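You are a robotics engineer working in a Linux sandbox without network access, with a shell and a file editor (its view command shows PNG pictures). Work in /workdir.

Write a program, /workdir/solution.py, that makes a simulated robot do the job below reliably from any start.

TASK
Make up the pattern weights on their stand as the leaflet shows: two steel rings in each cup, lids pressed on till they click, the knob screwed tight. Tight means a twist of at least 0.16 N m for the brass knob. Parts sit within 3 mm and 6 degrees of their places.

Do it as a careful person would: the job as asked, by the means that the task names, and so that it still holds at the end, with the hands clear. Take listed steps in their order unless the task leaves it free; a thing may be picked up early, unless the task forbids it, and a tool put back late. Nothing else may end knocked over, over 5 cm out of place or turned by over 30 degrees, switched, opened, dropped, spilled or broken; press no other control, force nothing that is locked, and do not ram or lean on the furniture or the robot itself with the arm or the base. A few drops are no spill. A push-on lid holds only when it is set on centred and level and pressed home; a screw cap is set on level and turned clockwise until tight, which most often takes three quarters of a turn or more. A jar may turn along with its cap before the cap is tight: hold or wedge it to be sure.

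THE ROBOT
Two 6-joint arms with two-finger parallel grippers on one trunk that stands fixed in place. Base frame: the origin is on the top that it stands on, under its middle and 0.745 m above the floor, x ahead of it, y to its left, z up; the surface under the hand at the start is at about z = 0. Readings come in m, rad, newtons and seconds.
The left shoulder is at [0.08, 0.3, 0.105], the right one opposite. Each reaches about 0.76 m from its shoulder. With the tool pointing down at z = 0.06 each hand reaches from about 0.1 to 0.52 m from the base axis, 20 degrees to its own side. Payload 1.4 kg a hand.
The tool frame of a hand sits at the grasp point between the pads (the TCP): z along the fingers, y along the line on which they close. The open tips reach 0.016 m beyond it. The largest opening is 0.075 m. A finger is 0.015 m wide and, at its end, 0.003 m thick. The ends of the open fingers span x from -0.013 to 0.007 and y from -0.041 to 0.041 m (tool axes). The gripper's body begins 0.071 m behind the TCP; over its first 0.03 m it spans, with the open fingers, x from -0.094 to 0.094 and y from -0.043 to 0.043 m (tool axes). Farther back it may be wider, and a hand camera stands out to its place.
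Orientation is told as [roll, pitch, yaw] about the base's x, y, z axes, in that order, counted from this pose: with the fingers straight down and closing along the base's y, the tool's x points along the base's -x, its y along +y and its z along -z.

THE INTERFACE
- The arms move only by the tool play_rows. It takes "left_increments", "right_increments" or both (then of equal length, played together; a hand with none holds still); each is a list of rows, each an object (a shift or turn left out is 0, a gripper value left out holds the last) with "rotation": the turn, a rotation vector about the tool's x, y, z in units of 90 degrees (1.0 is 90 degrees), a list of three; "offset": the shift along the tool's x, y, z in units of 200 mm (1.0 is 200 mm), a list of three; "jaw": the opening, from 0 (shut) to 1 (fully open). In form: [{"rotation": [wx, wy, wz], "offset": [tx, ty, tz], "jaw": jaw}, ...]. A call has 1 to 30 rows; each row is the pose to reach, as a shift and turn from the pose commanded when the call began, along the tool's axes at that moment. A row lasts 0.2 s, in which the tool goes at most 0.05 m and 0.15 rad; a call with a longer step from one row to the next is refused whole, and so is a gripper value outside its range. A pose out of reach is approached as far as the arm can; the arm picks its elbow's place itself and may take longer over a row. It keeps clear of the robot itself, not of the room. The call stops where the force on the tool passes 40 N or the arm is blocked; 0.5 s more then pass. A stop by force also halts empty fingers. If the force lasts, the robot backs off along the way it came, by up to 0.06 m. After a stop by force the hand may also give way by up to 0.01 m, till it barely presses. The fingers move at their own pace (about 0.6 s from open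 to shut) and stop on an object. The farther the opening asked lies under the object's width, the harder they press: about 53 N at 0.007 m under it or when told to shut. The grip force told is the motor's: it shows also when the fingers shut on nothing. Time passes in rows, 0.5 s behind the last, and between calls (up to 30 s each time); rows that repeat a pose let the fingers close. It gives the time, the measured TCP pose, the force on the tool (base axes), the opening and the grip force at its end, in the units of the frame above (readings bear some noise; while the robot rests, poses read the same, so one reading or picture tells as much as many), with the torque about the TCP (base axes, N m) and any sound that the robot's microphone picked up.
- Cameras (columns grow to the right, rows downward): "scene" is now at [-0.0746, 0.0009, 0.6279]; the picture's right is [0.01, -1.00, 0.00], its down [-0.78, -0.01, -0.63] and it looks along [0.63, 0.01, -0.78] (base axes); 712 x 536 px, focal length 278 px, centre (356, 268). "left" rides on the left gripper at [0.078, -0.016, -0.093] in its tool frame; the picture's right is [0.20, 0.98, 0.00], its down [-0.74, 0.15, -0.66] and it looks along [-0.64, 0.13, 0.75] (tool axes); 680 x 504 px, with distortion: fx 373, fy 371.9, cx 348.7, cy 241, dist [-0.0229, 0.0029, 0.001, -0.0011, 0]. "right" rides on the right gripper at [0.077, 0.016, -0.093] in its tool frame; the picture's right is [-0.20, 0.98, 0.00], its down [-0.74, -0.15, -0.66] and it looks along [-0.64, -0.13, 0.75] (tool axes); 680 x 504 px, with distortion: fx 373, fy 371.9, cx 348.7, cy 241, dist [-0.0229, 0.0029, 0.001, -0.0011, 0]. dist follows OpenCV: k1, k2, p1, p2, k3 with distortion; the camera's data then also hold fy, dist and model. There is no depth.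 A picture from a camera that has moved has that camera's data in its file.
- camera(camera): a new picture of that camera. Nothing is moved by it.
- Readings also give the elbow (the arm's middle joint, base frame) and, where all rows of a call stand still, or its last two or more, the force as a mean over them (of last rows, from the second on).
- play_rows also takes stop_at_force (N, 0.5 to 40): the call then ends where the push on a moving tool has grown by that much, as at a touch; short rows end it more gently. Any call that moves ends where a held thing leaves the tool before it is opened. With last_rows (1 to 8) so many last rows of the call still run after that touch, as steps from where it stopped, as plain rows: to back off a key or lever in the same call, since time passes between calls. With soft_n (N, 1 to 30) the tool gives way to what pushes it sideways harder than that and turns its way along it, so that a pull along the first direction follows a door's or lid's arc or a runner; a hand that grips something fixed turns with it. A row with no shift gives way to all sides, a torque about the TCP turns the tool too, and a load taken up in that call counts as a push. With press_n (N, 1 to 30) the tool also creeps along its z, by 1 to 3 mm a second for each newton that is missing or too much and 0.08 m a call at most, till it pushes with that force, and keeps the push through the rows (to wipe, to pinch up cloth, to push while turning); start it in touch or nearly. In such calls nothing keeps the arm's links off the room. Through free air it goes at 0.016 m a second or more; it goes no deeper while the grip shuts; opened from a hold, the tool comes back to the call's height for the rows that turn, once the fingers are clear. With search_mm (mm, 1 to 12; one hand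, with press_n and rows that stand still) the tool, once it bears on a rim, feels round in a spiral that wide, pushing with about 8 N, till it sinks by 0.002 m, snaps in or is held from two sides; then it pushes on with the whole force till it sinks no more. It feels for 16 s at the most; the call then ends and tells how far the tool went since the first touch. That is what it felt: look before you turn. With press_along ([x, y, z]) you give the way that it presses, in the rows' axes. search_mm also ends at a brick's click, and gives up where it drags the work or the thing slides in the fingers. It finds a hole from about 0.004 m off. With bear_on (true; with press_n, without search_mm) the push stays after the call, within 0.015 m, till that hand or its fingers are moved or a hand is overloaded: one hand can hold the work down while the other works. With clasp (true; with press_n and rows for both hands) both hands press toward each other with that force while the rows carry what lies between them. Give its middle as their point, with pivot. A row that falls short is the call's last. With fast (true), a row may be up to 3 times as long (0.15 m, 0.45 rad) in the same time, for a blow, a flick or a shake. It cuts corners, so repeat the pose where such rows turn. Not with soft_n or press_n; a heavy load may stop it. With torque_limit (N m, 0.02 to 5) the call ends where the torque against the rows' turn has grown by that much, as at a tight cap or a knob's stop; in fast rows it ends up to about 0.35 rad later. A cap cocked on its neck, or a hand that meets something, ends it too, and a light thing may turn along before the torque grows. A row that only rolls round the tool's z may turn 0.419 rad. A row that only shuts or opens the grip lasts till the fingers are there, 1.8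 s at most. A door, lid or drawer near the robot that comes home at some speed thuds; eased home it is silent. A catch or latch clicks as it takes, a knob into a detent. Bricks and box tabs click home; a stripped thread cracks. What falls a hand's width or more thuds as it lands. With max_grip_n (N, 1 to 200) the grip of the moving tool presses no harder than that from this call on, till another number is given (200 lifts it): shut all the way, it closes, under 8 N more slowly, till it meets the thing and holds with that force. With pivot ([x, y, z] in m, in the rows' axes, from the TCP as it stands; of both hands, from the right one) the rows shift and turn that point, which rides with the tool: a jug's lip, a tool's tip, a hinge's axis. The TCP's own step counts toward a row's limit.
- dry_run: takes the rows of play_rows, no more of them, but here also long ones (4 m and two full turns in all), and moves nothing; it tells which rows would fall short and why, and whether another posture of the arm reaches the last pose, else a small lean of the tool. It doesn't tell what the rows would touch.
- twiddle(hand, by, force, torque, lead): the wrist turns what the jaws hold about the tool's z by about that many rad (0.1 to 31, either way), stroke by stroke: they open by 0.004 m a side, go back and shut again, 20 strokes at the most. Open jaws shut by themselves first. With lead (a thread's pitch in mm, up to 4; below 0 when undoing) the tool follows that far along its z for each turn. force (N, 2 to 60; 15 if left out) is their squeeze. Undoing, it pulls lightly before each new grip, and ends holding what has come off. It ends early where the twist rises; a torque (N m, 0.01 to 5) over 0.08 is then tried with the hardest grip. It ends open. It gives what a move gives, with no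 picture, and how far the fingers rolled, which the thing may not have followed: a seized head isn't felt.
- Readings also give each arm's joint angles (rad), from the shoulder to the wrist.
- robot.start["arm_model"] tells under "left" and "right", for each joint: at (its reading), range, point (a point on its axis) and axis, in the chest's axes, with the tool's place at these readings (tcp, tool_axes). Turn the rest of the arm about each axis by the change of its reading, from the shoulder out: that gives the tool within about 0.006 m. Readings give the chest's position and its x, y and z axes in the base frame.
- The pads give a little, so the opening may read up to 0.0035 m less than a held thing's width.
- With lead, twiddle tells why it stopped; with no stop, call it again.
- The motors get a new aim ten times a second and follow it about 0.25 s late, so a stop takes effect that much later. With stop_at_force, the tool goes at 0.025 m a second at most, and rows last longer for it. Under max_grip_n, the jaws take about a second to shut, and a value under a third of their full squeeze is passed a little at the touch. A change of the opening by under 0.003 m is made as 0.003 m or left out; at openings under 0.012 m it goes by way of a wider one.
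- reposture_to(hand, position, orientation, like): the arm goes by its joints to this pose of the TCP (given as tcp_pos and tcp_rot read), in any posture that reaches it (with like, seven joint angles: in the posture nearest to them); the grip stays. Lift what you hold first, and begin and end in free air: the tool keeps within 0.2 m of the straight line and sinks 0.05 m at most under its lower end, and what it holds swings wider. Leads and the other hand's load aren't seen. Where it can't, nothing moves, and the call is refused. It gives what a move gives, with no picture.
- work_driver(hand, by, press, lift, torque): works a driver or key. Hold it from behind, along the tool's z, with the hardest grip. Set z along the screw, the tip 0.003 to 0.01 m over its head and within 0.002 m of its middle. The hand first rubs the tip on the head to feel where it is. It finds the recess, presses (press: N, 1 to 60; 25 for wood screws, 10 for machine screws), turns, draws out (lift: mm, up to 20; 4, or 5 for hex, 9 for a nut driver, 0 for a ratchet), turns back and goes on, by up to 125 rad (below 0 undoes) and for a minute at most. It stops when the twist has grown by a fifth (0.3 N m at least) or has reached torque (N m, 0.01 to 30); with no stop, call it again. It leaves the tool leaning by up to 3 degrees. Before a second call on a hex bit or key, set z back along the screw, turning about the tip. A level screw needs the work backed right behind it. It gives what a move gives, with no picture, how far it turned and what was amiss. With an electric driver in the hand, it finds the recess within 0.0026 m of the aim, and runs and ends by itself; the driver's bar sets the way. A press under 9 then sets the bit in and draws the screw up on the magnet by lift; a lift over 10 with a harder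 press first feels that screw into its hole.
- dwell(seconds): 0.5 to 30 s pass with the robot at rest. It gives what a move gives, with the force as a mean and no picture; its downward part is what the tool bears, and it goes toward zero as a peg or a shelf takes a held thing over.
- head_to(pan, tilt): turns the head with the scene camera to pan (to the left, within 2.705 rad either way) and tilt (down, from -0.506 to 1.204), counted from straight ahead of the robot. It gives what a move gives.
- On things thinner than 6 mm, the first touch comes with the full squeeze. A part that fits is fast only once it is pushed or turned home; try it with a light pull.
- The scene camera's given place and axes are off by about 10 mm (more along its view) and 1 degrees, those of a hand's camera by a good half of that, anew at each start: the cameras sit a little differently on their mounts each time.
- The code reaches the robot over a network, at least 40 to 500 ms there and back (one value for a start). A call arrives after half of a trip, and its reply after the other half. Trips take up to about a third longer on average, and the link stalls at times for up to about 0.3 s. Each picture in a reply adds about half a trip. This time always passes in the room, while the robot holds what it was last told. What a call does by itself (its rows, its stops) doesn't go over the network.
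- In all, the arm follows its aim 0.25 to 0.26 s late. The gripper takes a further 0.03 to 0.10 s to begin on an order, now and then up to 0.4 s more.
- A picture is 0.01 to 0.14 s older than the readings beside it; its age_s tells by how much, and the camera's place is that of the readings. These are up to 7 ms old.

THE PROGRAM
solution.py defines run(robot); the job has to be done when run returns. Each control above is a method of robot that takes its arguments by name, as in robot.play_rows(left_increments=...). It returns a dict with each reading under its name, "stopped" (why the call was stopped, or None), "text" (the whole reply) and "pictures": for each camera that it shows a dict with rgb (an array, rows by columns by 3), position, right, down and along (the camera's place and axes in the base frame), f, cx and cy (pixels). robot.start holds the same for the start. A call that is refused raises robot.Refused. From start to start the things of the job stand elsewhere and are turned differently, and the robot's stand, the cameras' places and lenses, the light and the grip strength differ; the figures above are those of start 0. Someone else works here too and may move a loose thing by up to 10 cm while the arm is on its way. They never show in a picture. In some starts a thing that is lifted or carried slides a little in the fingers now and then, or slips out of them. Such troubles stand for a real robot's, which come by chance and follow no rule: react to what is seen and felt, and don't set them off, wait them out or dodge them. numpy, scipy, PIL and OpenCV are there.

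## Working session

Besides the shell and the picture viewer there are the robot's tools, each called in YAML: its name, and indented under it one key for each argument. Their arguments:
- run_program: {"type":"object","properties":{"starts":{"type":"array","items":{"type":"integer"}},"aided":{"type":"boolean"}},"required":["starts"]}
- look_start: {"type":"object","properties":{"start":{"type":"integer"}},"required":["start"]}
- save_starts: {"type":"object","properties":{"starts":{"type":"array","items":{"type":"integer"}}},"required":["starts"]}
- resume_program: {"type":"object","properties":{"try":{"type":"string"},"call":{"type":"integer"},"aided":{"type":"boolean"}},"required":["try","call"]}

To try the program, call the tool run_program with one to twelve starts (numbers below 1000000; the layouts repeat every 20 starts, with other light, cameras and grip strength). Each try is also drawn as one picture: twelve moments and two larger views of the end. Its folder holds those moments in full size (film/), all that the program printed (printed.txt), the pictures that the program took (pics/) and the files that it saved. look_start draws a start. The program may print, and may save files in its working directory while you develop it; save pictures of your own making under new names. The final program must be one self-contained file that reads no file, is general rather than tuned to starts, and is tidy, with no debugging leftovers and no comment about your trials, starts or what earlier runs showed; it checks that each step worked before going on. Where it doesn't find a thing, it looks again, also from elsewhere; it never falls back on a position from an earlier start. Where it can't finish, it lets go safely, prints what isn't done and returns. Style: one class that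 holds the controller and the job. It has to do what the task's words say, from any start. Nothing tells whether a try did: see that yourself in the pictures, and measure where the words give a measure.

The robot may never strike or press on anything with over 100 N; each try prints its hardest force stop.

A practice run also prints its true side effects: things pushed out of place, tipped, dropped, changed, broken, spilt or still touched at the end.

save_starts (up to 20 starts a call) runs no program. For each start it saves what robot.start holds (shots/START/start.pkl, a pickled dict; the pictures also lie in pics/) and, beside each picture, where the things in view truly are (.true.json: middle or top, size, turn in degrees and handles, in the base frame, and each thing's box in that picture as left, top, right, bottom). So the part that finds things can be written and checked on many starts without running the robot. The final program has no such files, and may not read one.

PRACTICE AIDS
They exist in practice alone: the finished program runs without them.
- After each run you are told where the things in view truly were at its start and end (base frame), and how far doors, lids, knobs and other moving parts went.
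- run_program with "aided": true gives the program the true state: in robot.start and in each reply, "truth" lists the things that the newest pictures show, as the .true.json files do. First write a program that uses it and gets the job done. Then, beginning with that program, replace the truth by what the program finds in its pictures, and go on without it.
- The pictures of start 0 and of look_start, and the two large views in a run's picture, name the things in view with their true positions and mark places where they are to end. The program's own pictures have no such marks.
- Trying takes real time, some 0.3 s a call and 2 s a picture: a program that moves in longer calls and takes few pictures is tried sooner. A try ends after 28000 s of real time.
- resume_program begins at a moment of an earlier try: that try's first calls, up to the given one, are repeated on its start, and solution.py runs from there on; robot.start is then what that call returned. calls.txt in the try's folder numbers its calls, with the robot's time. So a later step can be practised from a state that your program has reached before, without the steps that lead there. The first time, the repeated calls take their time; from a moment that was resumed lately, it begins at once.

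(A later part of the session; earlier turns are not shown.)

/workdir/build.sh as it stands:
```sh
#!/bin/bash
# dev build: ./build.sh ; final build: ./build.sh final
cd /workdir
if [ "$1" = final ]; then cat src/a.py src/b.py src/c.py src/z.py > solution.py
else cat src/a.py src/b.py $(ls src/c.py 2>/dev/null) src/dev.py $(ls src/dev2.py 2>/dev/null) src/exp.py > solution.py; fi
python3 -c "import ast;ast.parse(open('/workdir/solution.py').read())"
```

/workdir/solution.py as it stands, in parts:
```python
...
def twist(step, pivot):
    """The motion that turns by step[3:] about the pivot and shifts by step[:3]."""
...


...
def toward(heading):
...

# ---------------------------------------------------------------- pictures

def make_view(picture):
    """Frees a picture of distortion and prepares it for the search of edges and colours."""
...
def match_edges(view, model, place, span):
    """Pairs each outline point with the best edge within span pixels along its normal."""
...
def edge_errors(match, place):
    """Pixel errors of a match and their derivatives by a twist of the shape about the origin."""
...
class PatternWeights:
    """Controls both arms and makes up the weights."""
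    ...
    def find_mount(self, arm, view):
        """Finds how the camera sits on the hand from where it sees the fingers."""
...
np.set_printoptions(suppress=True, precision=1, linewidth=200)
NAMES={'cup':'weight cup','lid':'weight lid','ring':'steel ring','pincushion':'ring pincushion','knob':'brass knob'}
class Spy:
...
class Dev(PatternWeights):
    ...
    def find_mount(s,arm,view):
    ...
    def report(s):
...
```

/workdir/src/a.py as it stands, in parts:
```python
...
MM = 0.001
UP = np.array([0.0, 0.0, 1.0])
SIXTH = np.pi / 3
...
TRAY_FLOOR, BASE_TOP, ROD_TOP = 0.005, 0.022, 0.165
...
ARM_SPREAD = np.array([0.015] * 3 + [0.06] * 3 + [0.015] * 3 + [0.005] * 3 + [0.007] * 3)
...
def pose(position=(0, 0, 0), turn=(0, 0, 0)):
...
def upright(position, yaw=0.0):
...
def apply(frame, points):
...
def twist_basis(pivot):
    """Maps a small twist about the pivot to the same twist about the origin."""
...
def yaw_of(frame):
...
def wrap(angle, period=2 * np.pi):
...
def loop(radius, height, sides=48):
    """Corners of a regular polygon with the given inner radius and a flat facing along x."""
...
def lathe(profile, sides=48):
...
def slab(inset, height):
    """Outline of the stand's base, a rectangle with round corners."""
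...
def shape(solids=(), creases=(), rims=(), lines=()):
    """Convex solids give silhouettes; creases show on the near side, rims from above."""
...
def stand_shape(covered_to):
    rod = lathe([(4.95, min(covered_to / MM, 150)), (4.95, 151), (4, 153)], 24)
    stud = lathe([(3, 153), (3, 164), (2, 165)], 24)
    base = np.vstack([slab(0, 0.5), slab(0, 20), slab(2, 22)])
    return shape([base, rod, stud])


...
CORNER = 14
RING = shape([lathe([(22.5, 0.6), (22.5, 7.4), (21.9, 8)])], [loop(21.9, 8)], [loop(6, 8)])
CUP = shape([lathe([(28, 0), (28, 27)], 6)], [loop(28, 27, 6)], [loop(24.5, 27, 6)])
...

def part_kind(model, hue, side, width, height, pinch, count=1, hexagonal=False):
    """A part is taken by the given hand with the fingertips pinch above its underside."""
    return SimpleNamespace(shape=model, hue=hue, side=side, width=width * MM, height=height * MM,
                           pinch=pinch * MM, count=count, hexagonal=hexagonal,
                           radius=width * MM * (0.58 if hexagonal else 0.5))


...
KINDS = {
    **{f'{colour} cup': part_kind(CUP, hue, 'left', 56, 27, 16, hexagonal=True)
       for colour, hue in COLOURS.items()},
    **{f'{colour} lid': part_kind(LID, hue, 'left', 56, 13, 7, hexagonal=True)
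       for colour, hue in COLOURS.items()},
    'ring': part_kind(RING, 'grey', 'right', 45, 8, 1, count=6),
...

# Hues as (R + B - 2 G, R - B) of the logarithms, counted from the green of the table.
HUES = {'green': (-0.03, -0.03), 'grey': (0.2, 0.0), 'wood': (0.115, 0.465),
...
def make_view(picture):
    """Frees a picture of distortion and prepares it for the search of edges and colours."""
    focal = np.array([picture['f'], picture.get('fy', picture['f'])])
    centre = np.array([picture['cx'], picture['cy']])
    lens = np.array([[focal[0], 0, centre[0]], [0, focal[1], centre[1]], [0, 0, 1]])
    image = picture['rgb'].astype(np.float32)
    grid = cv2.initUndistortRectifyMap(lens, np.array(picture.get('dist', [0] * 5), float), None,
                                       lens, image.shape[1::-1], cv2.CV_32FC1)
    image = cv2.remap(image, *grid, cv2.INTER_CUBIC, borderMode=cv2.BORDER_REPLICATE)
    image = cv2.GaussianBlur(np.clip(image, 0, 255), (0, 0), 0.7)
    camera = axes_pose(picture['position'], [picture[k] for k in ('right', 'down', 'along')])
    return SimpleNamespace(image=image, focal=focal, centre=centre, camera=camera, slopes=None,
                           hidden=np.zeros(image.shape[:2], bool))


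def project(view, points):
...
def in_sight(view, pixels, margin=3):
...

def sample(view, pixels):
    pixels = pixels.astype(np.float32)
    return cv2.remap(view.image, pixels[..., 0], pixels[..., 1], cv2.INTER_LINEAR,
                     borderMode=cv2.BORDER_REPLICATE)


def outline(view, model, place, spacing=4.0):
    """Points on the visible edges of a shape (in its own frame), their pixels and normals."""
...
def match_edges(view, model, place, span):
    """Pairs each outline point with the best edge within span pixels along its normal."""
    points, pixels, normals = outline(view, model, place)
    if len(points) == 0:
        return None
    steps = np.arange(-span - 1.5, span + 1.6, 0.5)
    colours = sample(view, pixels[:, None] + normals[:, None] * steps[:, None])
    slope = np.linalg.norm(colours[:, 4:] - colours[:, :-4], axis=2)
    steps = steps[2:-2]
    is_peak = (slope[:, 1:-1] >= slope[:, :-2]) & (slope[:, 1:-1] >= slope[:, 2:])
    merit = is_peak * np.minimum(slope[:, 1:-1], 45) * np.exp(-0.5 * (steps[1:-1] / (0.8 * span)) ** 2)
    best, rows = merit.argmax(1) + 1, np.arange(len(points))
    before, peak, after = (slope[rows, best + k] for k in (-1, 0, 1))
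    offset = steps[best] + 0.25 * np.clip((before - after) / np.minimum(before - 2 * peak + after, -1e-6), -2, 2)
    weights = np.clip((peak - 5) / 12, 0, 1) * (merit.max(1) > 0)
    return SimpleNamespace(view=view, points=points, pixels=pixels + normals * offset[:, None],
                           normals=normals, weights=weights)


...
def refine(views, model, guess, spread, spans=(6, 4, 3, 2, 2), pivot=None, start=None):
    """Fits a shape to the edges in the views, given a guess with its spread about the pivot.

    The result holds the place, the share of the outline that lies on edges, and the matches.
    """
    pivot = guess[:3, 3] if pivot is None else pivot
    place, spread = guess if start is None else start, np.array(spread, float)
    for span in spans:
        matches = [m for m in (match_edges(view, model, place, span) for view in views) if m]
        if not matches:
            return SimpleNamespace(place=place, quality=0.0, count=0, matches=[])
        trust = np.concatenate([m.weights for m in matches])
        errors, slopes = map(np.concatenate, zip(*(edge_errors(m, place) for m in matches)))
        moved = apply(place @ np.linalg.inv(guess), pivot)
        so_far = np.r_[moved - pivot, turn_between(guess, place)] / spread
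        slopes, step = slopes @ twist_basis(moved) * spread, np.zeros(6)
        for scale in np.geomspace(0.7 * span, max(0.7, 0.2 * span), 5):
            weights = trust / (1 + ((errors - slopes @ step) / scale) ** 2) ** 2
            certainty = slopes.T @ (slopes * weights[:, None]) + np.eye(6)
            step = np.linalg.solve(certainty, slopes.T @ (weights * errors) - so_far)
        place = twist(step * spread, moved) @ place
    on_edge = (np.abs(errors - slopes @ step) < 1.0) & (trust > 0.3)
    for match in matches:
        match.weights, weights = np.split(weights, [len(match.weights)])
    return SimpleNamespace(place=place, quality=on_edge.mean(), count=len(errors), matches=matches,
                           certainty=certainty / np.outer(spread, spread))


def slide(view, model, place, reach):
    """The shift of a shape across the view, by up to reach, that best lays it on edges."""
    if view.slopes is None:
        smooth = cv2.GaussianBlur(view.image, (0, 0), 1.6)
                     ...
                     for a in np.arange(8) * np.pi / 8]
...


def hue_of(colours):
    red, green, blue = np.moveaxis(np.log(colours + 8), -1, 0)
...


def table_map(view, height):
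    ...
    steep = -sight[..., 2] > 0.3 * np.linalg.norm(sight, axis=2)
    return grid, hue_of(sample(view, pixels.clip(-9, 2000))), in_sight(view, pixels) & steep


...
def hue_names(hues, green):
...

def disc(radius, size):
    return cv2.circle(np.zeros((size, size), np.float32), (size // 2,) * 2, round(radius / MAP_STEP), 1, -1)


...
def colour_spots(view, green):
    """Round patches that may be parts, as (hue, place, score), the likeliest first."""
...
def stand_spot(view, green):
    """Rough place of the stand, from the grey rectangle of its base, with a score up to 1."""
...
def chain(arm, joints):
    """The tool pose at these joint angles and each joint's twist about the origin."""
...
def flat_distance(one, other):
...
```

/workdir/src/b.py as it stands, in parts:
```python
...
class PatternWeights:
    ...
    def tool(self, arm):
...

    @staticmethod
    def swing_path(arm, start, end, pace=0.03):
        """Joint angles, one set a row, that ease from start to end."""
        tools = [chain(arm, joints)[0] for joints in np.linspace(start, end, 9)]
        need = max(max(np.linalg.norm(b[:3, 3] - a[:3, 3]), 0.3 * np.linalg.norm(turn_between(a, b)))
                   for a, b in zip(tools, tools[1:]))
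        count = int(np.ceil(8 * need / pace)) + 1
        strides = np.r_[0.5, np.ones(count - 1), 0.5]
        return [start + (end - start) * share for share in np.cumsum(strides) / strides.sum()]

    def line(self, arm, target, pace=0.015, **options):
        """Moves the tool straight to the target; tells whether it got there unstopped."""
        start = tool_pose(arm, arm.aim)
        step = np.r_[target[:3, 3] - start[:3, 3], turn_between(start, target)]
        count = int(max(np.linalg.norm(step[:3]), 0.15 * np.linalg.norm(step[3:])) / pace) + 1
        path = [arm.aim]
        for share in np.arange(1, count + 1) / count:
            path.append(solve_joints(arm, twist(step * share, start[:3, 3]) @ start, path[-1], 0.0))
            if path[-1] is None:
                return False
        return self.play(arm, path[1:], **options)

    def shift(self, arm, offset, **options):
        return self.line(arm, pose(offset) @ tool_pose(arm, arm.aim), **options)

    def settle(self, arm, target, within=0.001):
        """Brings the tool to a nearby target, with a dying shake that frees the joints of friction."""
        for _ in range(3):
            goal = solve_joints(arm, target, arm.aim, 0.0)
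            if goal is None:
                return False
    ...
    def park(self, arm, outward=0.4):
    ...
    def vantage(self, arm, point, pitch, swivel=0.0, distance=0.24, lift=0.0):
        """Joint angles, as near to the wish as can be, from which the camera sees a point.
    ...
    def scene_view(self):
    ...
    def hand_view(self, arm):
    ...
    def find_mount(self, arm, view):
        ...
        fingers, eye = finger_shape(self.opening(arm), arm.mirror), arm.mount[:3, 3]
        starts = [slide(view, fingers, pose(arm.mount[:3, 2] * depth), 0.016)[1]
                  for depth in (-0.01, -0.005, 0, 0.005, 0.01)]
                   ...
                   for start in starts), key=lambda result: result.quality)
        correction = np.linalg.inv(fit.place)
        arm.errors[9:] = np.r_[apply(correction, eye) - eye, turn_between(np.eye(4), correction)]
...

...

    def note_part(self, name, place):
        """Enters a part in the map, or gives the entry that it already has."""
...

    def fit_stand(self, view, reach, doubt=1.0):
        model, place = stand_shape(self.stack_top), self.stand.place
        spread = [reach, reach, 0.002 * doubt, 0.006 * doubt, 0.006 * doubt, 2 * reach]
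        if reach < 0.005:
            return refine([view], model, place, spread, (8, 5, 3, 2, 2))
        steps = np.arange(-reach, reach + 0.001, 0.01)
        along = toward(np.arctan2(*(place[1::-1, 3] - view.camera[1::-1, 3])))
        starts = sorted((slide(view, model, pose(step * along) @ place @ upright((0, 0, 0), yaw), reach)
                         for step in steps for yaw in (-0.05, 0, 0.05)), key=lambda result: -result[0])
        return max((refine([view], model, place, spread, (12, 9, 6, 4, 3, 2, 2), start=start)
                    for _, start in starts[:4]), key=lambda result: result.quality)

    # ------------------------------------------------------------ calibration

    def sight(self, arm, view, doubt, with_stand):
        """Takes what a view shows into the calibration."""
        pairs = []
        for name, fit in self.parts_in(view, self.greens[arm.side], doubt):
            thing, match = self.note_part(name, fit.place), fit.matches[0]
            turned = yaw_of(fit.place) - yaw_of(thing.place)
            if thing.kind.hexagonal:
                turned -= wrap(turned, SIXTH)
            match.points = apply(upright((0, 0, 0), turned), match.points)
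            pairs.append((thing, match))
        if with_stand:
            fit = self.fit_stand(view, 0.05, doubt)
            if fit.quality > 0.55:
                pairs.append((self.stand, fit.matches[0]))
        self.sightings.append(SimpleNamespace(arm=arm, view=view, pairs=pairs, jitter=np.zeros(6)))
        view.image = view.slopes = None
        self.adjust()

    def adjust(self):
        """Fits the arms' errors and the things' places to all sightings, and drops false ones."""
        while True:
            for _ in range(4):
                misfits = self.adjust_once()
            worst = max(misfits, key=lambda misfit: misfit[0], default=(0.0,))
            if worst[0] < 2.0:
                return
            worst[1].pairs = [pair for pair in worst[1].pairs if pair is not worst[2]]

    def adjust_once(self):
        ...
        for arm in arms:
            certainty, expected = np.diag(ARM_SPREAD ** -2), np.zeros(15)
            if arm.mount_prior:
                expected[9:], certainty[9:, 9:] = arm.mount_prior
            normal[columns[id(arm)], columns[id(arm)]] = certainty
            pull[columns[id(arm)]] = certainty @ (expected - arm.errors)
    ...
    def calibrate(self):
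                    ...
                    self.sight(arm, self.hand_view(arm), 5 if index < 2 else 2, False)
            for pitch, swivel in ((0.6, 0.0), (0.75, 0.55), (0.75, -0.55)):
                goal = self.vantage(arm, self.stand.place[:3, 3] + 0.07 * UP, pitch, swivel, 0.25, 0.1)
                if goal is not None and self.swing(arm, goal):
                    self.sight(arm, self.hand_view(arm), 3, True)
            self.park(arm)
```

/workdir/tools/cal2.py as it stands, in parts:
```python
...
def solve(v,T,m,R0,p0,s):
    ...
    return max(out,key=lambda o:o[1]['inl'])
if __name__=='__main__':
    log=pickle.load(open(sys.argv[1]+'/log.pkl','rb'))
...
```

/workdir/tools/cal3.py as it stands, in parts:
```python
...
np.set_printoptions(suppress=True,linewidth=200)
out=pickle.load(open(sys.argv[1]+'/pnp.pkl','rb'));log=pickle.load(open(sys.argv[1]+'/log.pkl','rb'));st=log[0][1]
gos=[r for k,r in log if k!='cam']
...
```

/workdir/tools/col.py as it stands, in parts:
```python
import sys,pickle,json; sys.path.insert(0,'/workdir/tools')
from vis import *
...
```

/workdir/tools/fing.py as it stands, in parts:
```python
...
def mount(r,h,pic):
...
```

View /workdir/my/t.png

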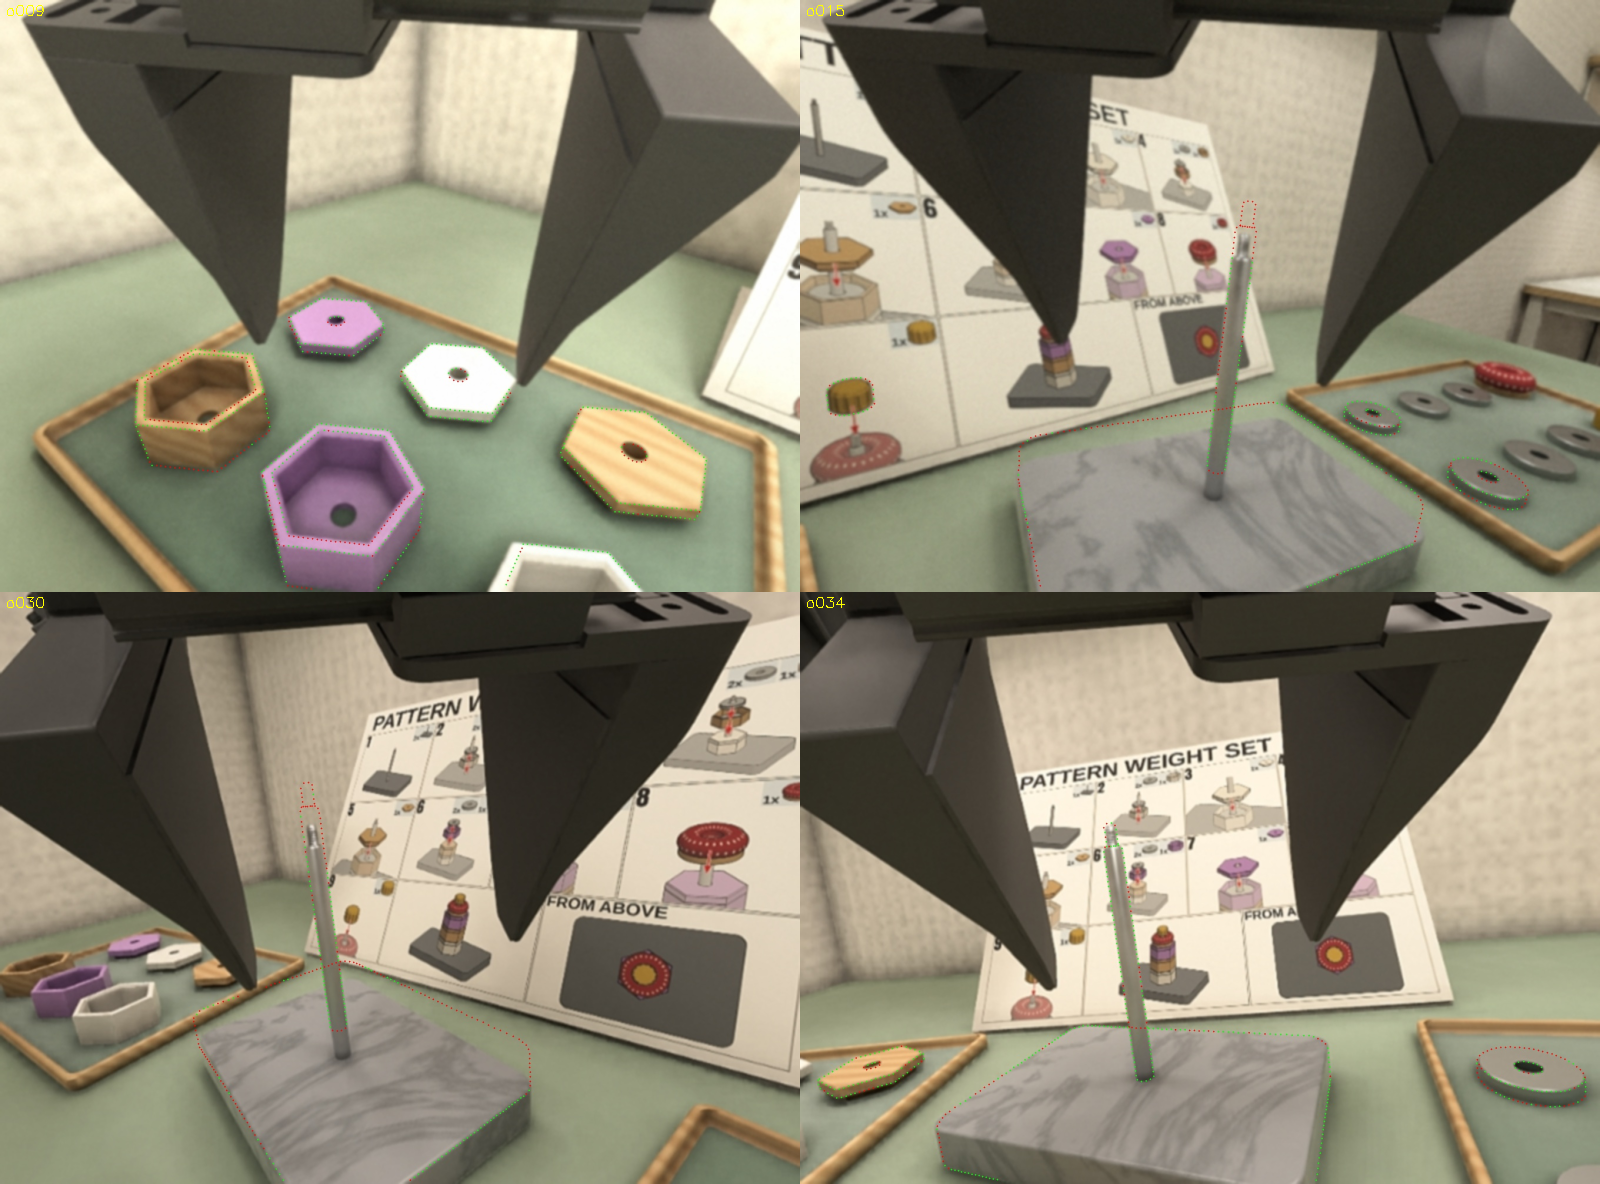

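```bash
cd /workdir && python3 - <<'E'
s=open('src/a.py').read()
a=s.index("def slide(");b=s.index("def hue_of")
s=s[:a]+'''def shift_grid(*axes):
    """All sums of steps along the axes, each given as (direction, reach, step)."""
    shifts = np.zeros((1, 3))
    for direction, reach, step in axes:
        steps = np.arange(-round(reach / step), round(reach / step) + 1) * step
        shifts = (shifts[:, None] + np.outer(steps, direction)).reshape(-1, 3)
    return shifts


def search(view, model, places, shifts):
    """For each place, the shifted one that best lays the shape on edges; the best ones first."""
    if view.slopes is None:
        smooth = cv2.GaussianBlur(view.contrast, (0, 0), 1.5)
        along_x, along_y = cv2.Sobel(smooth, -1, 1, 0) / 8, cv2.Sobel(smooth, -1, 0, 1) / 8
        strengths = np.array([np.linalg.norm(along_x * np.cos(a) + along_y * np.sin(a), axis=2)
                              for a in np.arange(8) * np.pi / 8], np.float32)
        excess = (strengths - np.roll(strengths, 4, 0)).clip(-3, None)
        view.slopes = np.pad(excess / (np.abs(excess) + 5) * ~view.hidden, ((0, 0), (1, 1), (1, 1)))
    found, to_camera = [], np.linalg.inv(view.camera)
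    moves = np.float32(shifts @ view.camera[:3, :3])[:, None]
    for place in places:
        points, _, normals = outline(view, model, place, 6.0)
        if len(points) < 10:
            continue
        directions = np.round(np.arctan2(normals[:, 1], normals[:, 0]) / (np.pi / 8)).astype(int) % 8
        local = np.float32(apply(to_camera @ place, points)) + moves
        column, row = ((local[..., k] / np.maximum(local[..., 2], 0.005) * view.focal[k] + view.centre[k] + 1.5)
                       .clip(0, view.slopes.shape[2 - k] - 1).astype(int) for k in (0, 1))
        votes = view.slopes[directions, row, column].mean(1)
        found.append((votes.max(), pose(shifts[votes.argmax()]) @ place))
    return [place for _, place in sorted(found, key=lambda entry: -entry[0])]


def best_fit(view, model, guess, starts, spread, spans=(4, 3, 2, 2), pivot=None):
    """The fit from several starts that has the most support."""
    fits = [refine([view], model, start if guess is None else guess, spread, spans, pivot, start)
            for start in starts]
    return max(fits, key=support, default=NO_FIT)


def support(fit):
    return fit.count * (fit.quality - 0.55)


def seen_share(view, model, place):
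    return in_sight(view, project(view, apply(place, model.solids[0]))).mean()


'''+s[b:]
s=s.replace("return SimpleNamespace(place=place, quality=0.0, count=0, matches=[])","return NO_FIT")
s=s.replace("""    return SimpleNamespace(image=image, focal=focal, centre=centre, camera=camera, slopes=None,
                           hidden=np.zeros(image.shape[:2], bool))""","""    return SimpleNamespace(image=image, contrast=image @ CONTRAST, focal=focal, centre=centre,
                           camera=camera, slopes=None, hidden=np.zeros(image.shape[:2], bool))""")
s=s.replace("""def sample(view, pixels):
    pixels = pixels.astype(np.float32)
    return cv2.remap(view.image,""","""def sample(image, pixels):
    pixels = pixels.astype(np.float32)
    return cv2.remap(image,""")
s=s.replace("sample(view, pixels[:, None] +","sample(view.contrast, pixels[:, None] +").replace("sample(view, pixels.clip","sample(view.image, pixels.clip")
s=s.replace("""# Hues as (R""","""# Edges are sought in brightness and, with more weight, in two colour differences.
CONTRAST = np.float32([[0.5, 0.5, 0.5], [0.9, -1.8, 0.9], [0.9, 0, -0.9]]).T
NO_FIT = SimpleNamespace(place=np.eye(4), quality=0.0, count=0, matches=[])

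# Hues as (R""")
s=s.replace("def disc(",'''def green_around(view, green, kind, place):
    """The share of green beside a part, which tells it from a drawing on the leaflet."""
    pixels = project(view, apply(place, loop(kind.radius / MM + 9, 0)))[None]
    seen = in_sight(view, pixels)
    return np.sum(seen & (hue_names(hue_of(sample(view.image, pixels)), green) == 'green')) / max(seen.sum(), 1)


def disc(''',1)
open('src/a.py','w').write(s)

s=open('src/b.py').read()
a=s.index("        starts = [slide(view, fingers");b=s.index("        correction = np.linalg")
s=s[:a]+'''        right, down, along = arm.mount[:3, :3].T
        starts = search(view, fingers, [pose(along * depth) for depth in np.linspace(-0.012, 0.012, 7)],
                        shift_grid((right, 0.016, 0.0007), (down, 0.016, 0.0007)))
        fit = best_fit(view, fingers, np.eye(4), starts[:3], ARM_SPREAD[9:], (8, 5, 3, 2, 2), eye)
'''+s[b:]
a=s.index("    @staticmethod\n    def fit_part");b=s.index("    def note_part")
s=s[:a]+'''    @staticmethod
    def fit_part(view, kind, point, doubt=1.0, reach=0.012):
        """Fits a part that stands near the point; doubt widens the spread of height and tilt."""
        ray = point - view.camera[:3, 3]
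        step = 2.2 * np.linalg.norm(ray) / view.focal[0]
        shifts = shift_grid(((1, 0, 0), reach, step), ((0, 1, 0), reach, step))
        yaws = np.arange(8) * SIXTH / 8 if kind.hexagonal else [0.0]
        starts = search(view, kind.shape, [upright([*point[:2], TRAY_FLOOR], yaw) for yaw in yaws], shifts)
        if starts:
            deeper = [pose(ray / ray[2] * 0.001 * doubt * k) @ starts[0] for k in (-3, -1.5, 0, 1.5, 3)]
            starts = search(view, kind.shape, deeper, shifts[np.abs(shifts).max(1) < 0.004])[:3]
        spread = [0.01, 0.01, 0.002 * doubt, 0.008 * doubt, 0.008 * doubt, 0.1]
        return best_fit(view, kind.shape, None, starts, spread)

    def parts_in(self, view, green, doubt=1.0):
        """The parts that a view shows whole, each with its name and fit."""
        found = []
        for hue, point, _ in colour_spots(view, green):
            if np.linalg.norm(point - view.camera[:3, 3]) > 0.4:
                continue
            fits = {name: self.fit_part(view, kind, point, doubt) for name, kind in KINDS.items() if kind.hue == hue}
            name = max(fits, key=lambda key: support(fits[key]))
            fit, kind = fits[name], KINDS[name]
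            if (fit.quality > 0.7 and seen_share(view, kind.shape, fit.place) > 0.8
                    and green_around(view, green, kind, fit.place) > 0.35
                    and all(flat_distance(fit.place[:3, 3], other.place[:3, 3]) > 0.025 for _, other in found)):
                found.append((name, fit))
        return found

'''+s[b:]
a=s.index("    def fit_stand");b=s.index("    def adjust(self)")
s=s[:a]+'''    def fit_stand(self, view, reach, doubt=1.0):
        """Fits the stand within reach of where it was last known to be."""
        model, place = stand_shape(self.stack_top), self.stand.place
        step = max(0.001, reach / 24)
        places = [pose(rise * doubt * UP) @ place @ upright((0, 0, 0), yaw)
                  for rise in (-0.002, 0, 0.002) for yaw in np.array([-1, 0, 1]) * reach]
        starts = search(view, model, places, shift_grid(((1, 0, 0), reach, step), ((0, 1, 0), reach, step)))
        spread = [reach, reach, 0.002 * doubt, 0.006 * doubt, 0.006 * doubt, 2 * reach]
        return best_fit(view, model, place, starts[:3], spread, (6, 4, 3, 2, 2))

    # ------------------------------------------------------------ calibration

    def sight(self, arm, view, doubt, of_stand):
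        """Takes the stand, or the parts that a view shows, into the calibration."""
        if of_stand:
            fits = [(self.stand, self.fit_stand(view, 0.05, doubt))]
        else:
            fits = [(self.note_part(name, fit.place), fit)
                    for name, fit in self.parts_in(view, self.greens[arm.side], doubt)]
        self.sightings.append(SimpleNamespace(arm=arm, view=view, pairs=self.paired(fits), jitter=np.zeros(6)))
        view.slopes = None
        self.adjust()

    def paired(self, fits):
        """The matches of the good fits, each turned into the frame that its thing has in the map."""
        pairs = []
        for thing, fit in fits:
            if fit.quality > 0.7 and fit.count > 25:
                turned = yaw_of(fit.place) - yaw_of(thing.place)
                if thing is self.stand or thing.kind.hexagonal:
                    turned -= wrap(turned, SIXTH)
                fit.matches[0].points = apply(upright((0, 0, 0), turned), fit.matches[0].points)
                pairs.append((thing, fit.matches[0]))
        return pairs

    def review_sightings(self):
        """Fits everything anew in each view, now that the cameras' places are nearly known."""
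        spread = [0.003, 0.003, 0.002, 0.005, 0.005, 0.02]
        for sighting in self.sightings:
            view = sighting.view
            models = [(self.stand, stand_shape(BASE_TOP))] + [(t, t.kind.shape) for t in self.things]
            sighting.pairs = self.paired([
                (thing, refine([view], model, thing.place, spread, (3, 2, 2))) for thing, model in models
                if seen_share(view, model, thing.place) > 0.6
                and np.linalg.norm(thing.place[:3, 3] - view.camera[:3, 3]) < 0.38])
        self.adjust()
        confirmed = [thing for sighting in self.sightings for thing, _ in sighting.pairs]
        self.things = [thing for thing in self.things if any(thing is other for other in confirmed)]

'''+s[b:]
s=s.replace("""            certainty, expected = np.diag(ARM_SPREAD ** -2), np.zeros(15)
""","""            certainty, expected = np.diag(ARM_SPREAD ** -2), np.zeros(15)
            at_rest = np.c_[(twist_basis(-arm.tool[:3, 3]) @ chain(arm, arm.zero)[1])[:3], np.eye(3, 9)]
            certainty += at_rest.T @ at_rest / 0.008 ** 2
""")
s=s.replace("""            for pitch, swivel in ((0.6, 0.0), (0.75, 0.55), (0.75, -0.55)):
                goal = self.vantage(arm, self.stand.place[:3, 3] + 0.07 * UP, pitch, swivel, 0.25, 0.1)""","""            for pitch, swivel in ((0.35, 0.0), (0.45, 0.6), (0.45, -0.6)):
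                goal = self.vantage(arm, self.stand.place[:3, 3] + 0.04 * UP, pitch, swivel, 0.31, 0.1)""")
s=s.replace("""            self.park(arm)
""","""            self.park(arm)
        self.review_sightings()
""")
open('src/b.py','w').write(s)
E
cat > tools/off.py <<'E'
import sys,pickle,glob,os,time; sys.path.insert(0,'/workdir')
from solution import *
def load(run):
    d=glob.glob(f'/workdir/runs/{run}*')[0];st,log=pickle.load(open(d+'/log.pkl','rb'));return d,st,log
class Fake:
    def __init__(s,st): s.start=st;s.Refused=Exception;s.n=0;s.truths=list(st.get('truth',[]));s.truth=s.truths;s.quiet=False
    def say(s,*a):
        if not s.quiet: print(f'[{s.n}]',*a)
    def camera(s,camera): return s.entry[3]
    def at(s,j,e):
        s.entry=e;s.n=e[0];j.reply=e[4];s.truth=e[3].get('truth',[]);s.truths+=s.truth;return e[2]['camera']
def recal(run,quiet=False,n=15):
    d,st,log=load(run);os.chdir(d);f=Fake(st);f.quiet=quiet;j=Dev(f);cnt={'left':0,'right':0}
    for e in log[:n]:
        h=f.at(j,e)
        if h=='scene':
            v=j.scene_view();j.stand=SimpleNamespace(place=stand_spot(v,j.greens['scene'])[1]);continue
        i=cnt[h];cnt[h]+=1;j.fits=[]
        j.sight(j.arms[h],j.hand_view(j.arms[h]),5 if i<2 else 2 if i<4 else 3,i>=4)
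    j.review_sightings();return j,f,log
if __name__=='__main__':
    t=time.time();j,f,log=recal(sys.argv[1]);j.report()
    for s in j.sightings: print(len(s.pairs),s.jitter*1e3,end=';')
    for a in j.arms.values(): print('\n',np.degrees(a.errors[:6]),a.errors[6:]*1e3)
    print(time.time()-t)
E
./build.sh; python3 tools/off.py 010 | cut -c1-900
```

```text
[7] mount left 0.88 [ 0.2  0.3  1.9 -3.3 -6.3  9.8]
[7]  parts purple lid:0.81 purple cup:0.88 wooden cup:0.87 white lid:0.96
[7] sight left 4 deg [0.1 0.2 0.1 2.2 1.4 0.1] mm [ 7.4 -2.9  1.1] jit [-0.  -0.   0.   0.   0.1  0. ]
[9]  parts wooden lid:0.93 purple lid:0.89 purple cup:0.82 white lid:0.92 wooden cup:0.76
[9] sight left 5 deg [ 0.1  0.8  0.6  1.3  1.5 -1.9] mm [ 6.  -4.2  5.1] jit [-0.5 -0.  -0.1 -0.9  3.3  4.4]
[11]  parts purple lid:0.93 white lid:0.90 white cup:0.82 white lid:0.87
[11] sight left 4 deg [ 0.1  1.7  0.7  0.7  1.7 -0.1] mm [ 4.5 -3.6  9.1] jit [-0.3  0.3  0.2 -0.5  2.   1.1]
[13]  parts wooden lid:0.80 purple lid:0.96 purple cup:0.82 white lid:0.90 wooden cup:0.76
[13] sight left 5 deg [ 0.1  1.4  0.8  1.   1.7 -0.4] mm [ 5.7 -3.8  8. ] jit [ 0.3  0.1 -0.1 -0.8 -0.7  3. ]
[15]  stand q 0.89 n 274 [-3.7  8.   2.1]
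[15] sight left 1 deg [ 0.1  1.1  1.1  0.9  1.8 -1.4] mm [ 6.3 -4.6  8.1] jit [-0.   0.  -0.4  7.9 -3.5 -0. ]
[17]  stand q 0.94 n 271 [-2.7 -0.4  1.3]
[17] sight left 1 deg [ 0.1  0.9  0.8  1.4  1.8 -1.5] mm [ 6.9 -4.7  6. ] jit [ 0.2  0.  -0.7  0.4 -1.   0.8]
[19]  stand q 0.86 n 258 [0.7 2.2 3.3]
[19] sight left 1 deg [ 0.1  0.5  1.2  1.3  2.  -1.5] mm [ 8.  -5.   6.3] jit [-0.2 -0.6 -0.5  5.4 -1.9 -2.6]
[22] mount right 0.89 [-3.2 -2.5  0.5 -8.8  1.2  4.6]
[22]  parts ring:0.94 ring:0.88 ring:0.75 ring:0.93 pincushion:0.88
[22] sight right 5 deg [-0.1  0.6  0.3  5.1  1.1  1.7] mm [17.5  2.   2.1] jit [ 0.   0.   0.  -0.   0.2 -0. ]
[24]  parts ring:0.88 ring:0.92 ring:0.87 ring:0.96 pincushion:0.97
[24] sight right 5 deg [-0.3 -0.2  0.8  4.8  1.   1.1] mm [18.1  3.3 -0. ] jit [-0.2  0.  -0.2 -0.9  1.2  1.2]
[26]  parts knob:0.96 ring:0.89 ring:0.85 pincushion:0.92
[26] sight right 4 deg [-0.4 -0.1  0.8  4.8  0.7  0.2] mm [18.1  3.4  0.1] jit [-0.3  0.1 -0.1  1.6  2.5 -1. ]
[28]  parts ring:0.84 ring:0.90 knob:0.76 pincushion:0.94
[28] sight right 4 deg [-0.4 -0.   0.8  4.7  0.7  0.4] mm [17.6  3.4  0. ] jit [-0.   0.1 -0.   0.1 -0.1  0.6]
[30]  stand q 0.87 n 263 [-4.9  3.4  4.1]
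[30] sight right 1 deg [-0.8 -0.1  0.9  4.7  1.  -0.3] mm [18.9  5.8  0.2] jit [ 0.  -0.  -0.5 -8.  -2.  -0.2]
[32]  stand q 0.92 n 229 [-0.9 -0.7  1.1]
[32] sight right 1 deg [-0.9 -0.4  1.   4.7  1.1 -0.7] mm [19.4  6.5 -1. ] jit [-0.1  0.1 -0.3 -2.  -4.2  1.4]
[34]  stand q 0.73 n 267 [11.9  7.  -1.5]
[34] sight right 1 deg [-0.8  1.   2.8  1.8  0.9 -1.3] mm [13.1  3.4 12.4] jit [-2.  -0.9  0.7 -9.  -3.9 -2.2]
[34]   map purple lid [328.7 444.4] [-6.3  0.4] 0.9
[34]   map purple cup [246.4 335.9] [-5.6 -1.1] 1.0
[34]   map wooden cup [230.1 427. ] [-6.9 -0. ] 1.0
[34]   map white lid [344.8 353.5] [-5.2  0.5] 1.0
[34]   map wooden lid [360.7 263.1] [-5.3  1.1] 1.3
[34]   map white cup [262.7 245. ] [-4.3 -1. ] 1.5
[34]   map ring [ 344.7 -307.5] [-3.3 -0.5] -23.8
[34]   map ring [ 258.3 -225.1] [-4.7 -1.1] -23.9
[34]   map ring [ 250.2 -297. ] [-3.8 -2. ] -22.8
[34]   map ring [ 266.1 -153.9] [-4.9 -1.9] -24.8
[34]   map pincushion [ 337.6 -376.5] [-2.4 -1.5] -23.7
[34]   map ring [ 352.2 -236. ] [-4.8 -1. ] -23.7
[34]   map knob [ 243.3 -366.3] [-2.7 -2.3] -23.4
[34]   map weight stand [338.4  38.6] [0.4 0.6] 0.8
5 [ 0.9 -0.1 -0.2 -1.7 -7.9 -5.3];5 [-0.3 -0.2  0.3 -2.1  0.6  1.6];5 [-0.4  0.2  0.4 -2.6  2.3  1.9];5 [-0.2  0.2  0.6 -2.7 -3.4  2.9];1 [-0.   0.3 -0.1  4.7 -2.   1.6];1 [ 0.2  0.1 -0.6  0.8 -0.3  2. ];1 [-0.2 -0.5 -0.4  3.7 -1.3 -2.3];7 [ 0.1 -0.3  0.6 -2.6 -3.2  1.6];5 [-0.3  0.2  0.   5.   0.9  3.1];4 [-0.2  0.3 -0.1  4.5 -0.4 -1.8];3 [ 0.3 -0.2  0.2  4.4 -4.7 -1.3];1 [ 0.5  0.1 -0.5 -4.5 -0.1 -4.5];1 [ 0.2  0.2 -0.3 -0.6 -3.7 -1.5];1 [-0.7 -0.3  0.1 -6.1 -0.1 -0.4];
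 [-0.5  0.3  1.3  1.3  2.1 -1.5] [ 6.8 -6.4  5.7  0.3  0.8  1.7 -1.9 -5.7 12.5]

 [-0.8  0.4  1.6  3.5  0.9 -1.3] [17.7  4.8  4.5 -3.3 -2.4  0.3 -8.   2.7  5.1]
10.557891368865967
```

```bash
cd /workdir && cat > tools/shp.py <<'E'
import sys; sys.path.insert(0,'/workdir/tools')
from off import *
import solution as S, collections
from scipy.optimize import least_squares
def truth_places(truths):
    T={}
    for t in truths:
        n=t['name'];k={'weight cup':'CUP','weight lid':'LID','steel ring':'RING','ring pincushion':'CUSHION','brass knob':'KNOB','weight stand':'STAND'}.get(n)
        if k: T[tuple(t['centre'])]=(k,upright([*t['centre'][:2],0 if k=='STAND' else .005],np.radians(t['yaw'])))
    return list(T.values())
def model(k): return stand_shape(BASE_TOP) if k=='STAND' else getattr(S,k)
def pnp(view,T,spans=(10,8,6,4,3,2,2),sel=None):
    for span in spans:
        ms=[(k,P,match_edges(view,model(k),P,span)) for k,P in T if np.linalg.norm(P[:3,3]-view.camera[:3,3])<.42 and seen_share(view,model(k),P)>.2]
        ms=[m for m in ms if m[2]]
        e,J=map(np.concatenate,zip(*(edge_errors(m,P) for k,P,m in ms)));w0=np.concatenate([m.weights*(1 if sel is None else sel(k,m)) for k,P,m in ms])
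        c=view.camera[:3,3];J=J@twist_basis(c);x=np.zeros(6)
        for sc in np.geomspace(span*.7,max(.7,.2*span),5):
            w=w0/(1+((e-J@x)/sc)**2)**2;x=np.linalg.solve(J.T@(J*w[:,None])+np.diag([1e4]*3+[1e3]*3),J.T@(w*e))
        view.camera=np.linalg.inv(twist(x,c))@view.camera
    return ms,np.mean(np.abs(e-J@x)[w0>.1]<1)
def views010():
    j,f,log=recal('010',True);T=truth_places(f.truths);V=[]
    d=np.mean([min((P[:3,3]-t.place[:3,3] for k,P in T),key=np.linalg.norm) for t in j.things],0)
    for s in j.sightings: s.view.camera=pose(d)@s.view.camera;V.append((s.view,T))
    return V
def views006():
    d,st,log=glob.glob('/workdir/runs/006_start3')[0],None,pickle.load(open('/workdir/runs/006_start3/log.pkl','rb'))
    st=log[0][1];j=PatternWeights(SimpleNamespace(start=st));T=truth_places(sum((r.get('truth',[]) for k,r in log),[]));V=[]
    for h in j.arms: j.find_mount(j.arms[h],make_view(st['pictures'][h]))
    pn=pickle.load(open(d+'/pnp.pkl','rb'));cams={r['state']['time']:r for k,r in log if k=='cam' and 'scene' not in r['pictures']}
    for o in pn:
        if o['info']['inl']<.56: continue
        r=cams[o['S']['time']];j.reply=o['S'];j.robot=SimpleNamespace(camera=lambda camera:r);j.greens={'left':0,'right':0};v=j.hand_view(j.arms[o['h']])
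        v.camera=pose(o['p0']+o['x'][:3],o['x'][3:6]);v.camera[:3,:3]=v.camera[:3,:3]@o['R0'];V.append((v,T))
    return V
def table(V,sel):
    G=collections.defaultdict(list)
    for v,T in V:
        ms,q=pnp(v,T,(6,4,3,2,2),sel)
        if q<.7: print('bad',q);continue
        for k,P,m in ms:
            m=match_edges(v,model(k),P,3);e,J=edge_errors(m,P);X=apply(P,m.points);rad=(X-P[:3,3])*[1,1,0];r=np.linalg.norm(rad,axis=1);rad/=r[:,None]
            dist=np.linalg.norm(X-v.camera[:3,3],axis=1);gr=(J[:,:3]*rad).sum(1);gz=J[:,2]
            near=(rad*(v.camera[:3,3]-X)).sum(1)>0
            for i in np.where((m.weights>.5)&(dist<.33))[0]:
                z=m.points[i,2]*1e3
                if k=='STAND': key=(k,'rod' if r[i]<.01 else 'base',int(z//8*8) if r[i]>.01 or z>144 else 100,near[i] and r[i]>.01)
                elif k in('CUSHION','KNOB'): key=(k,'',int(z//4*4),False)
                else:
                    rr=max(m.points[i,:2]@toward(a)[:2] for a in np.arange(6)*SIXTH) if k!='RING' else r[i]
                    key=(k,int(rr*1e3//3*3),round(z,1) if abs(z*2-round(z*2))<1e-3 or abs(z-.6)<1e-3 else -1,near[i])
                G[key].append((e[i],gr[i]*1e-3,gz[i]*1e-3))
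    for key in sorted(G,key=str):
        a=np.array(G[key])
        if len(a)<40: continue
        sg=np.sign(a[:,1]);o=a[:,0]*sg
        print(key[0],key[1],'z',key[2],'near' if key[3] else 'far',len(a),'out px %.2f iqr %.2f  px/mm r %.2f z %.2f'%(np.median(o),np.subtract(*np.percentile(o,[75,25])),np.median(abs(a[:,1])),np.median(a[:,2]*sg)))
def tops(k,m):
    z=m.points[:,2];r=np.linalg.norm(m.points[:,:2],axis=1)
    return {'CUP':z>.026,'LID':z>.012,'RING':z>.007,'STAND':(r<.01)|(z<.002)}.get(k,z<-1)
if __name__=='__main__':
    V=views010()+views006();print(len(V));table(V,tops)
E
python3 tools/shp.py
```

```text
56
bad 0.6822429906542056
bad 0.6292134831460674
bad 0.5797101449275363
CUP 24 z 27.0 far 1924 out px 0.10 iqr 0.50  px/mm r 2.11 z 1.06
CUP 24 z 27.0 near 884 out px -1.00 iqr 1.10  px/mm r 2.11 z -0.91
CUP 27 z -1 far 164 out px 0.09 iqr 0.76  px/mm r 2.16 z 0.00
CUP 27 z -1 near 179 out px 0.15 iqr 0.60  px/mm r 2.25 z -0.00
CUP 27 z 0.0 far 64 out px -0.46 iqr 0.51  px/mm r 1.87 z -0.19
CUP 27 z 0.0 near 583 out px -1.08 iqr 1.11  px/mm r 1.79 z -0.73
CUP 27 z 27.0 far 2287 out px -0.20 iqr 0.45  px/mm r 2.08 z 1.07
CUP 27 z 27.0 near 979 out px 0.13 iqr 0.74  px/mm r 2.11 z -0.89
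CUSHION  z 0 far 461 out px -0.37 iqr 1.25  px/mm r 1.33 z -0.90
CUSHION  z 12 far 136 out px -0.25 iqr 1.24  px/mm r 1.70 z 0.02
CUSHION  z 16 far 135 out px -0.08 iqr 1.33  px/mm r 1.54 z 0.64
CUSHION  z 20 far 240 out px -0.10 iqr 1.37  px/mm r 1.15 z 1.08
CUSHION  z 24 far 103 out px -0.10 iqr 1.07  px/mm r 0.83 z 1.39
KNOB  z 0 far 269 out px -0.22 iqr 2.53  px/mm r 1.88 z -0.91
KNOB  z 12 far 133 out px 0.09 iqr 2.40  px/mm r 2.19 z 0.54
KNOB  z 16 far 156 out px 1.16 iqr 1.60  px/mm r 1.62 z 1.25
LID 27 z -1 far 102 out px -0.88 iqr 1.15  px/mm r 1.93 z -0.00
LID 27 z -1 near 70 out px -0.06 iqr 1.17  px/mm r 1.71 z -0.00
LID 27 z 12.5 far 2083 out px -0.04 iqr 0.46  px/mm r 1.26 z 1.00
LID 27 z 12.5 near 1967 out px -0.04 iqr 0.69  px/mm r 1.57 z -0.94
LID 27 z 6.5 far 146 out px -1.31 iqr 1.99  px/mm r 1.72 z -0.36
LID 27 z 6.5 near 1773 out px 0.48 iqr 0.88  px/mm r 1.55 z -0.94
LID 3 z 12.5 far 378 out px 0.67 iqr 0.69  px/mm r 1.39 z 0.99
LID 3 z 12.5 near 377 out px -1.39 iqr 0.66  px/mm r 1.47 z -0.96
RING 21 z -1 far 2249 out px -0.41 iqr 1.03  px/mm r 1.71 z 0.82
RING 21 z -1 near 137 out px -1.83 iqr 1.14  px/mm r 2.02 z 0.00
RING 21 z 0.6 near 1544 out px -0.25 iqr 1.30  px/mm r 1.61 z -0.86
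RING 21 z 8.0 far 423 out px 0.01 iqr 0.48  px/mm r 1.13 z 1.42
RING 21 z 8.0 near 1824 out px 0.01 iqr 0.75  px/mm r 1.68 z -0.87
RING 6 z 8.0 far 640 out px 0.41 iqr 0.60  px/mm r 1.60 z 0.88
RING 6 z 8.0 near 586 out px -0.43 iqr 0.64  px/mm r 1.62 z -0.89
STAND base z 0 far 275 out px 0.05 iqr 0.36  px/mm r 1.35 z -0.38
STAND base z 0 near 622 out px -0.06 iqr 1.18  px/mm r 1.36 z -0.89
STAND base z 16 far 783 out px 2.06 iqr 1.05  px/mm r 0.76 z 1.04
STAND base z 16 near 67 out px 0.90 iqr 3.11  px/mm r 1.40 z 0.52
STAND rod z 100 far 1358 out px -0.06 iqr 0.36  px/mm r 1.60 z -0.00
STAND rod z 144 far 83 out px -0.03 iqr 0.65  px/mm r 1.74 z 0.00
STAND rod z 152 far 160 out px -0.22 iqr 1.27  px/mm r 1.57 z 0.00
STAND rod z 160 far 63 out px -0.49 iqr 1.60  px/mm r 1.63 z 0.00
```

```bash
cd /workdir && python3 - <<'E'
import re
s=open('src/a.py').read()
a=s.index("RING = shape");b=s.index("def part_kind")
s=s[:a]+'''RING = shape([lathe([(22.3, 0.3), (22.3, 6.8), (21.95, 7.55)])], [loop(21.95, 7.55)], [loop(6, 8)])
CUP = shape([lathe([(27.6, 0), (28, 0.7), (28, 26.4)], 6)], [loop(28, 26.4, 6)], [loop(24.3, 27.05, 6)])
LID = shape([lathe([(28, 5.6), (28, 12.05)], 6)], [loop(28, 12.05, 6)], [loop(5.3, 13.1)])
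CUSHION = shape([lathe([(25.3, 0), (27.9, 13.5), (27.3, 17.5), (25.2, 21), (22, 23.5), (18, 24.5)])])
KNOB = shape([lathe([(13.6, 0), (13.6, 16), (12.3, 18.3), (7, 19.6)])])


'''+s[b:]
s=s.replace("base = np.vstack([slab(0, 0.5), slab(0, 20), slab(2, 22)])","base = np.vstack([slab(0, 0), slab(0, 21.5)])")
open('src/a.py','w').write(s)
E
./build.sh; python3 tools/shp.py | grep -v "z -1"; python3 tools/off.py 010 | tail -19 | cut -c1-900
```

```text
56
bad 0.6744186046511628
bad 0.6081081081081081
CUSHION  z 0 far 455 out px 0.59 iqr 0.80  px/mm r 1.33 z -0.91
CUSHION  z 12 far 132 out px 0.06 iqr 0.98  px/mm r 1.71 z 0.02
CUSHION  z 16 far 142 out px 0.02 iqr 1.04  px/mm r 1.55 z 0.64
CUSHION  z 20 far 340 out px -0.15 iqr 1.09  px/mm r 1.01 z 1.18
CUSHION  z 4 far 41 out px -0.55 iqr 1.13  px/mm r 1.62 z -0.31
KNOB  z 0 far 274 out px -0.74 iqr 1.98  px/mm r 1.88 z -0.92
KNOB  z 16 far 269 out px -0.83 iqr 1.60  px/mm r 1.78 z 1.15
RING 6 z 8.0 far 641 out px 0.01 iqr 0.46  px/mm r 1.60 z 0.90
RING 6 z 8.0 near 592 out px -0.00 iqr 0.49  px/mm r 1.63 z -0.89
STAND base z 0 far 301 out px 0.04 iqr 0.40  px/mm r 1.36 z -0.34
STAND base z 0 near 638 out px -0.08 iqr 1.32  px/mm r 1.36 z -0.87
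STAND base z 16 far 937 out px 0.95 iqr 1.11  px/mm r 0.78 z 1.07
STAND base z 16 near 66 out px 0.27 iqr 1.52  px/mm r 1.68 z 0.34
STAND base z 8 far 40 out px 0.72 iqr 2.37  px/mm r 1.47 z -0.00
STAND rod z 100 far 1459 out px -0.07 iqr 0.37  px/mm r 1.61 z -0.00
STAND rod z 144 far 88 out px -0.04 iqr 0.64  px/mm r 1.78 z -0.00
STAND rod z 152 far 175 out px -0.30 iqr 1.20  px/mm r 1.48 z 0.00
STAND rod z 160 far 67 out px -0.41 iqr 0.96  px/mm r 1.63 z 0.00
[34]   map purple lid [330.1 446. ] [-4.9  2. ] 0.7
[34]   map purple cup [247.  337.8] [-5.   0.8] 0.8
[34]   map wooden cup [231.2 428.7] [-5.8  1.7] 0.7
[34]   map white lid [345.7 355. ] [-4.3  2. ] 0.8
[34]   map wooden lid [361.3 264.3] [-4.7  2.3] 0.9
[34]   map white cup [262.8 247. ] [-4.2  1. ] 1.0
[34]   map ring [ 344.8 -309. ] [-3.2 -2. ] -24.1
[34]   map ring [ 258.6 -226.8] [-4.4 -2.8] -22.1
[34]   map ring [ 250.9 -298.3] [-3.1 -3.3] -24.1
[34]   map ring [ 266.4 -155.7] [-4.6 -3.7] -22.6
[34]   map pincushion [ 337.4 -377.7] [-2.6 -2.7] -23.4
[34]   map ring [ 352.4 -237.6] [-4.6 -2.6] -23.5
[34]   map knob [ 243.3 -367.5] [-2.7 -3.5] -22.4
[34]   map weight stand [338.7  37.8] [ 0.7 -0.2] 0.7
5 [ 0.8 -0.2 -0.3 -1.8 -7.6 -5.2];5 [-0.4 -0.1  0.2 -3.   1.6  1. ];5 [-0.3 -0.1  0.2 -3.5  4.3  2.6];5 [-0.1  0.4  0.5 -2.2 -2.1  2.5];1 [ 0.2  0.2 -0.1  3.1 -2.7  2.4];1 [-0.2  0.1 -0.1  1.6 -2.3  1.1];1 [-0.  -0.4 -0.3  3.  -1.9 -0.7];7 [ 0.3 -0.2  0.3 -2.6 -2.5  1.7];5 [-0.2  0.3 -0.2  5.8  2.1  2.6];4 [-0.3  0.3  0.   4.4  0.8 -1.7];5 [ 0.2 -0.4 -0.1  5.4 -5.8 -2.6];1 [ 0.4  0.1 -0.3 -4.1 -2.2 -3.3];1 [ 0.3 -0.   0.1  0.4 -2.2 -2.2];1 [-0.7 -0.1  0.1 -7.2 -1.2  1.5];
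 [-0.3  0.5  1.3  0.9  2.  -1.7] [ 5.5 -4.   6.3  0.2  0.5  1.9 -2.6 -5.6 11. ]

 [-0.7  0.1  1.3  3.9  0.9 -1.2] [18.2  3.   2.  -3.3 -2.4  0.4 -8.4  2.4  4.8]
9.377195119857788
```

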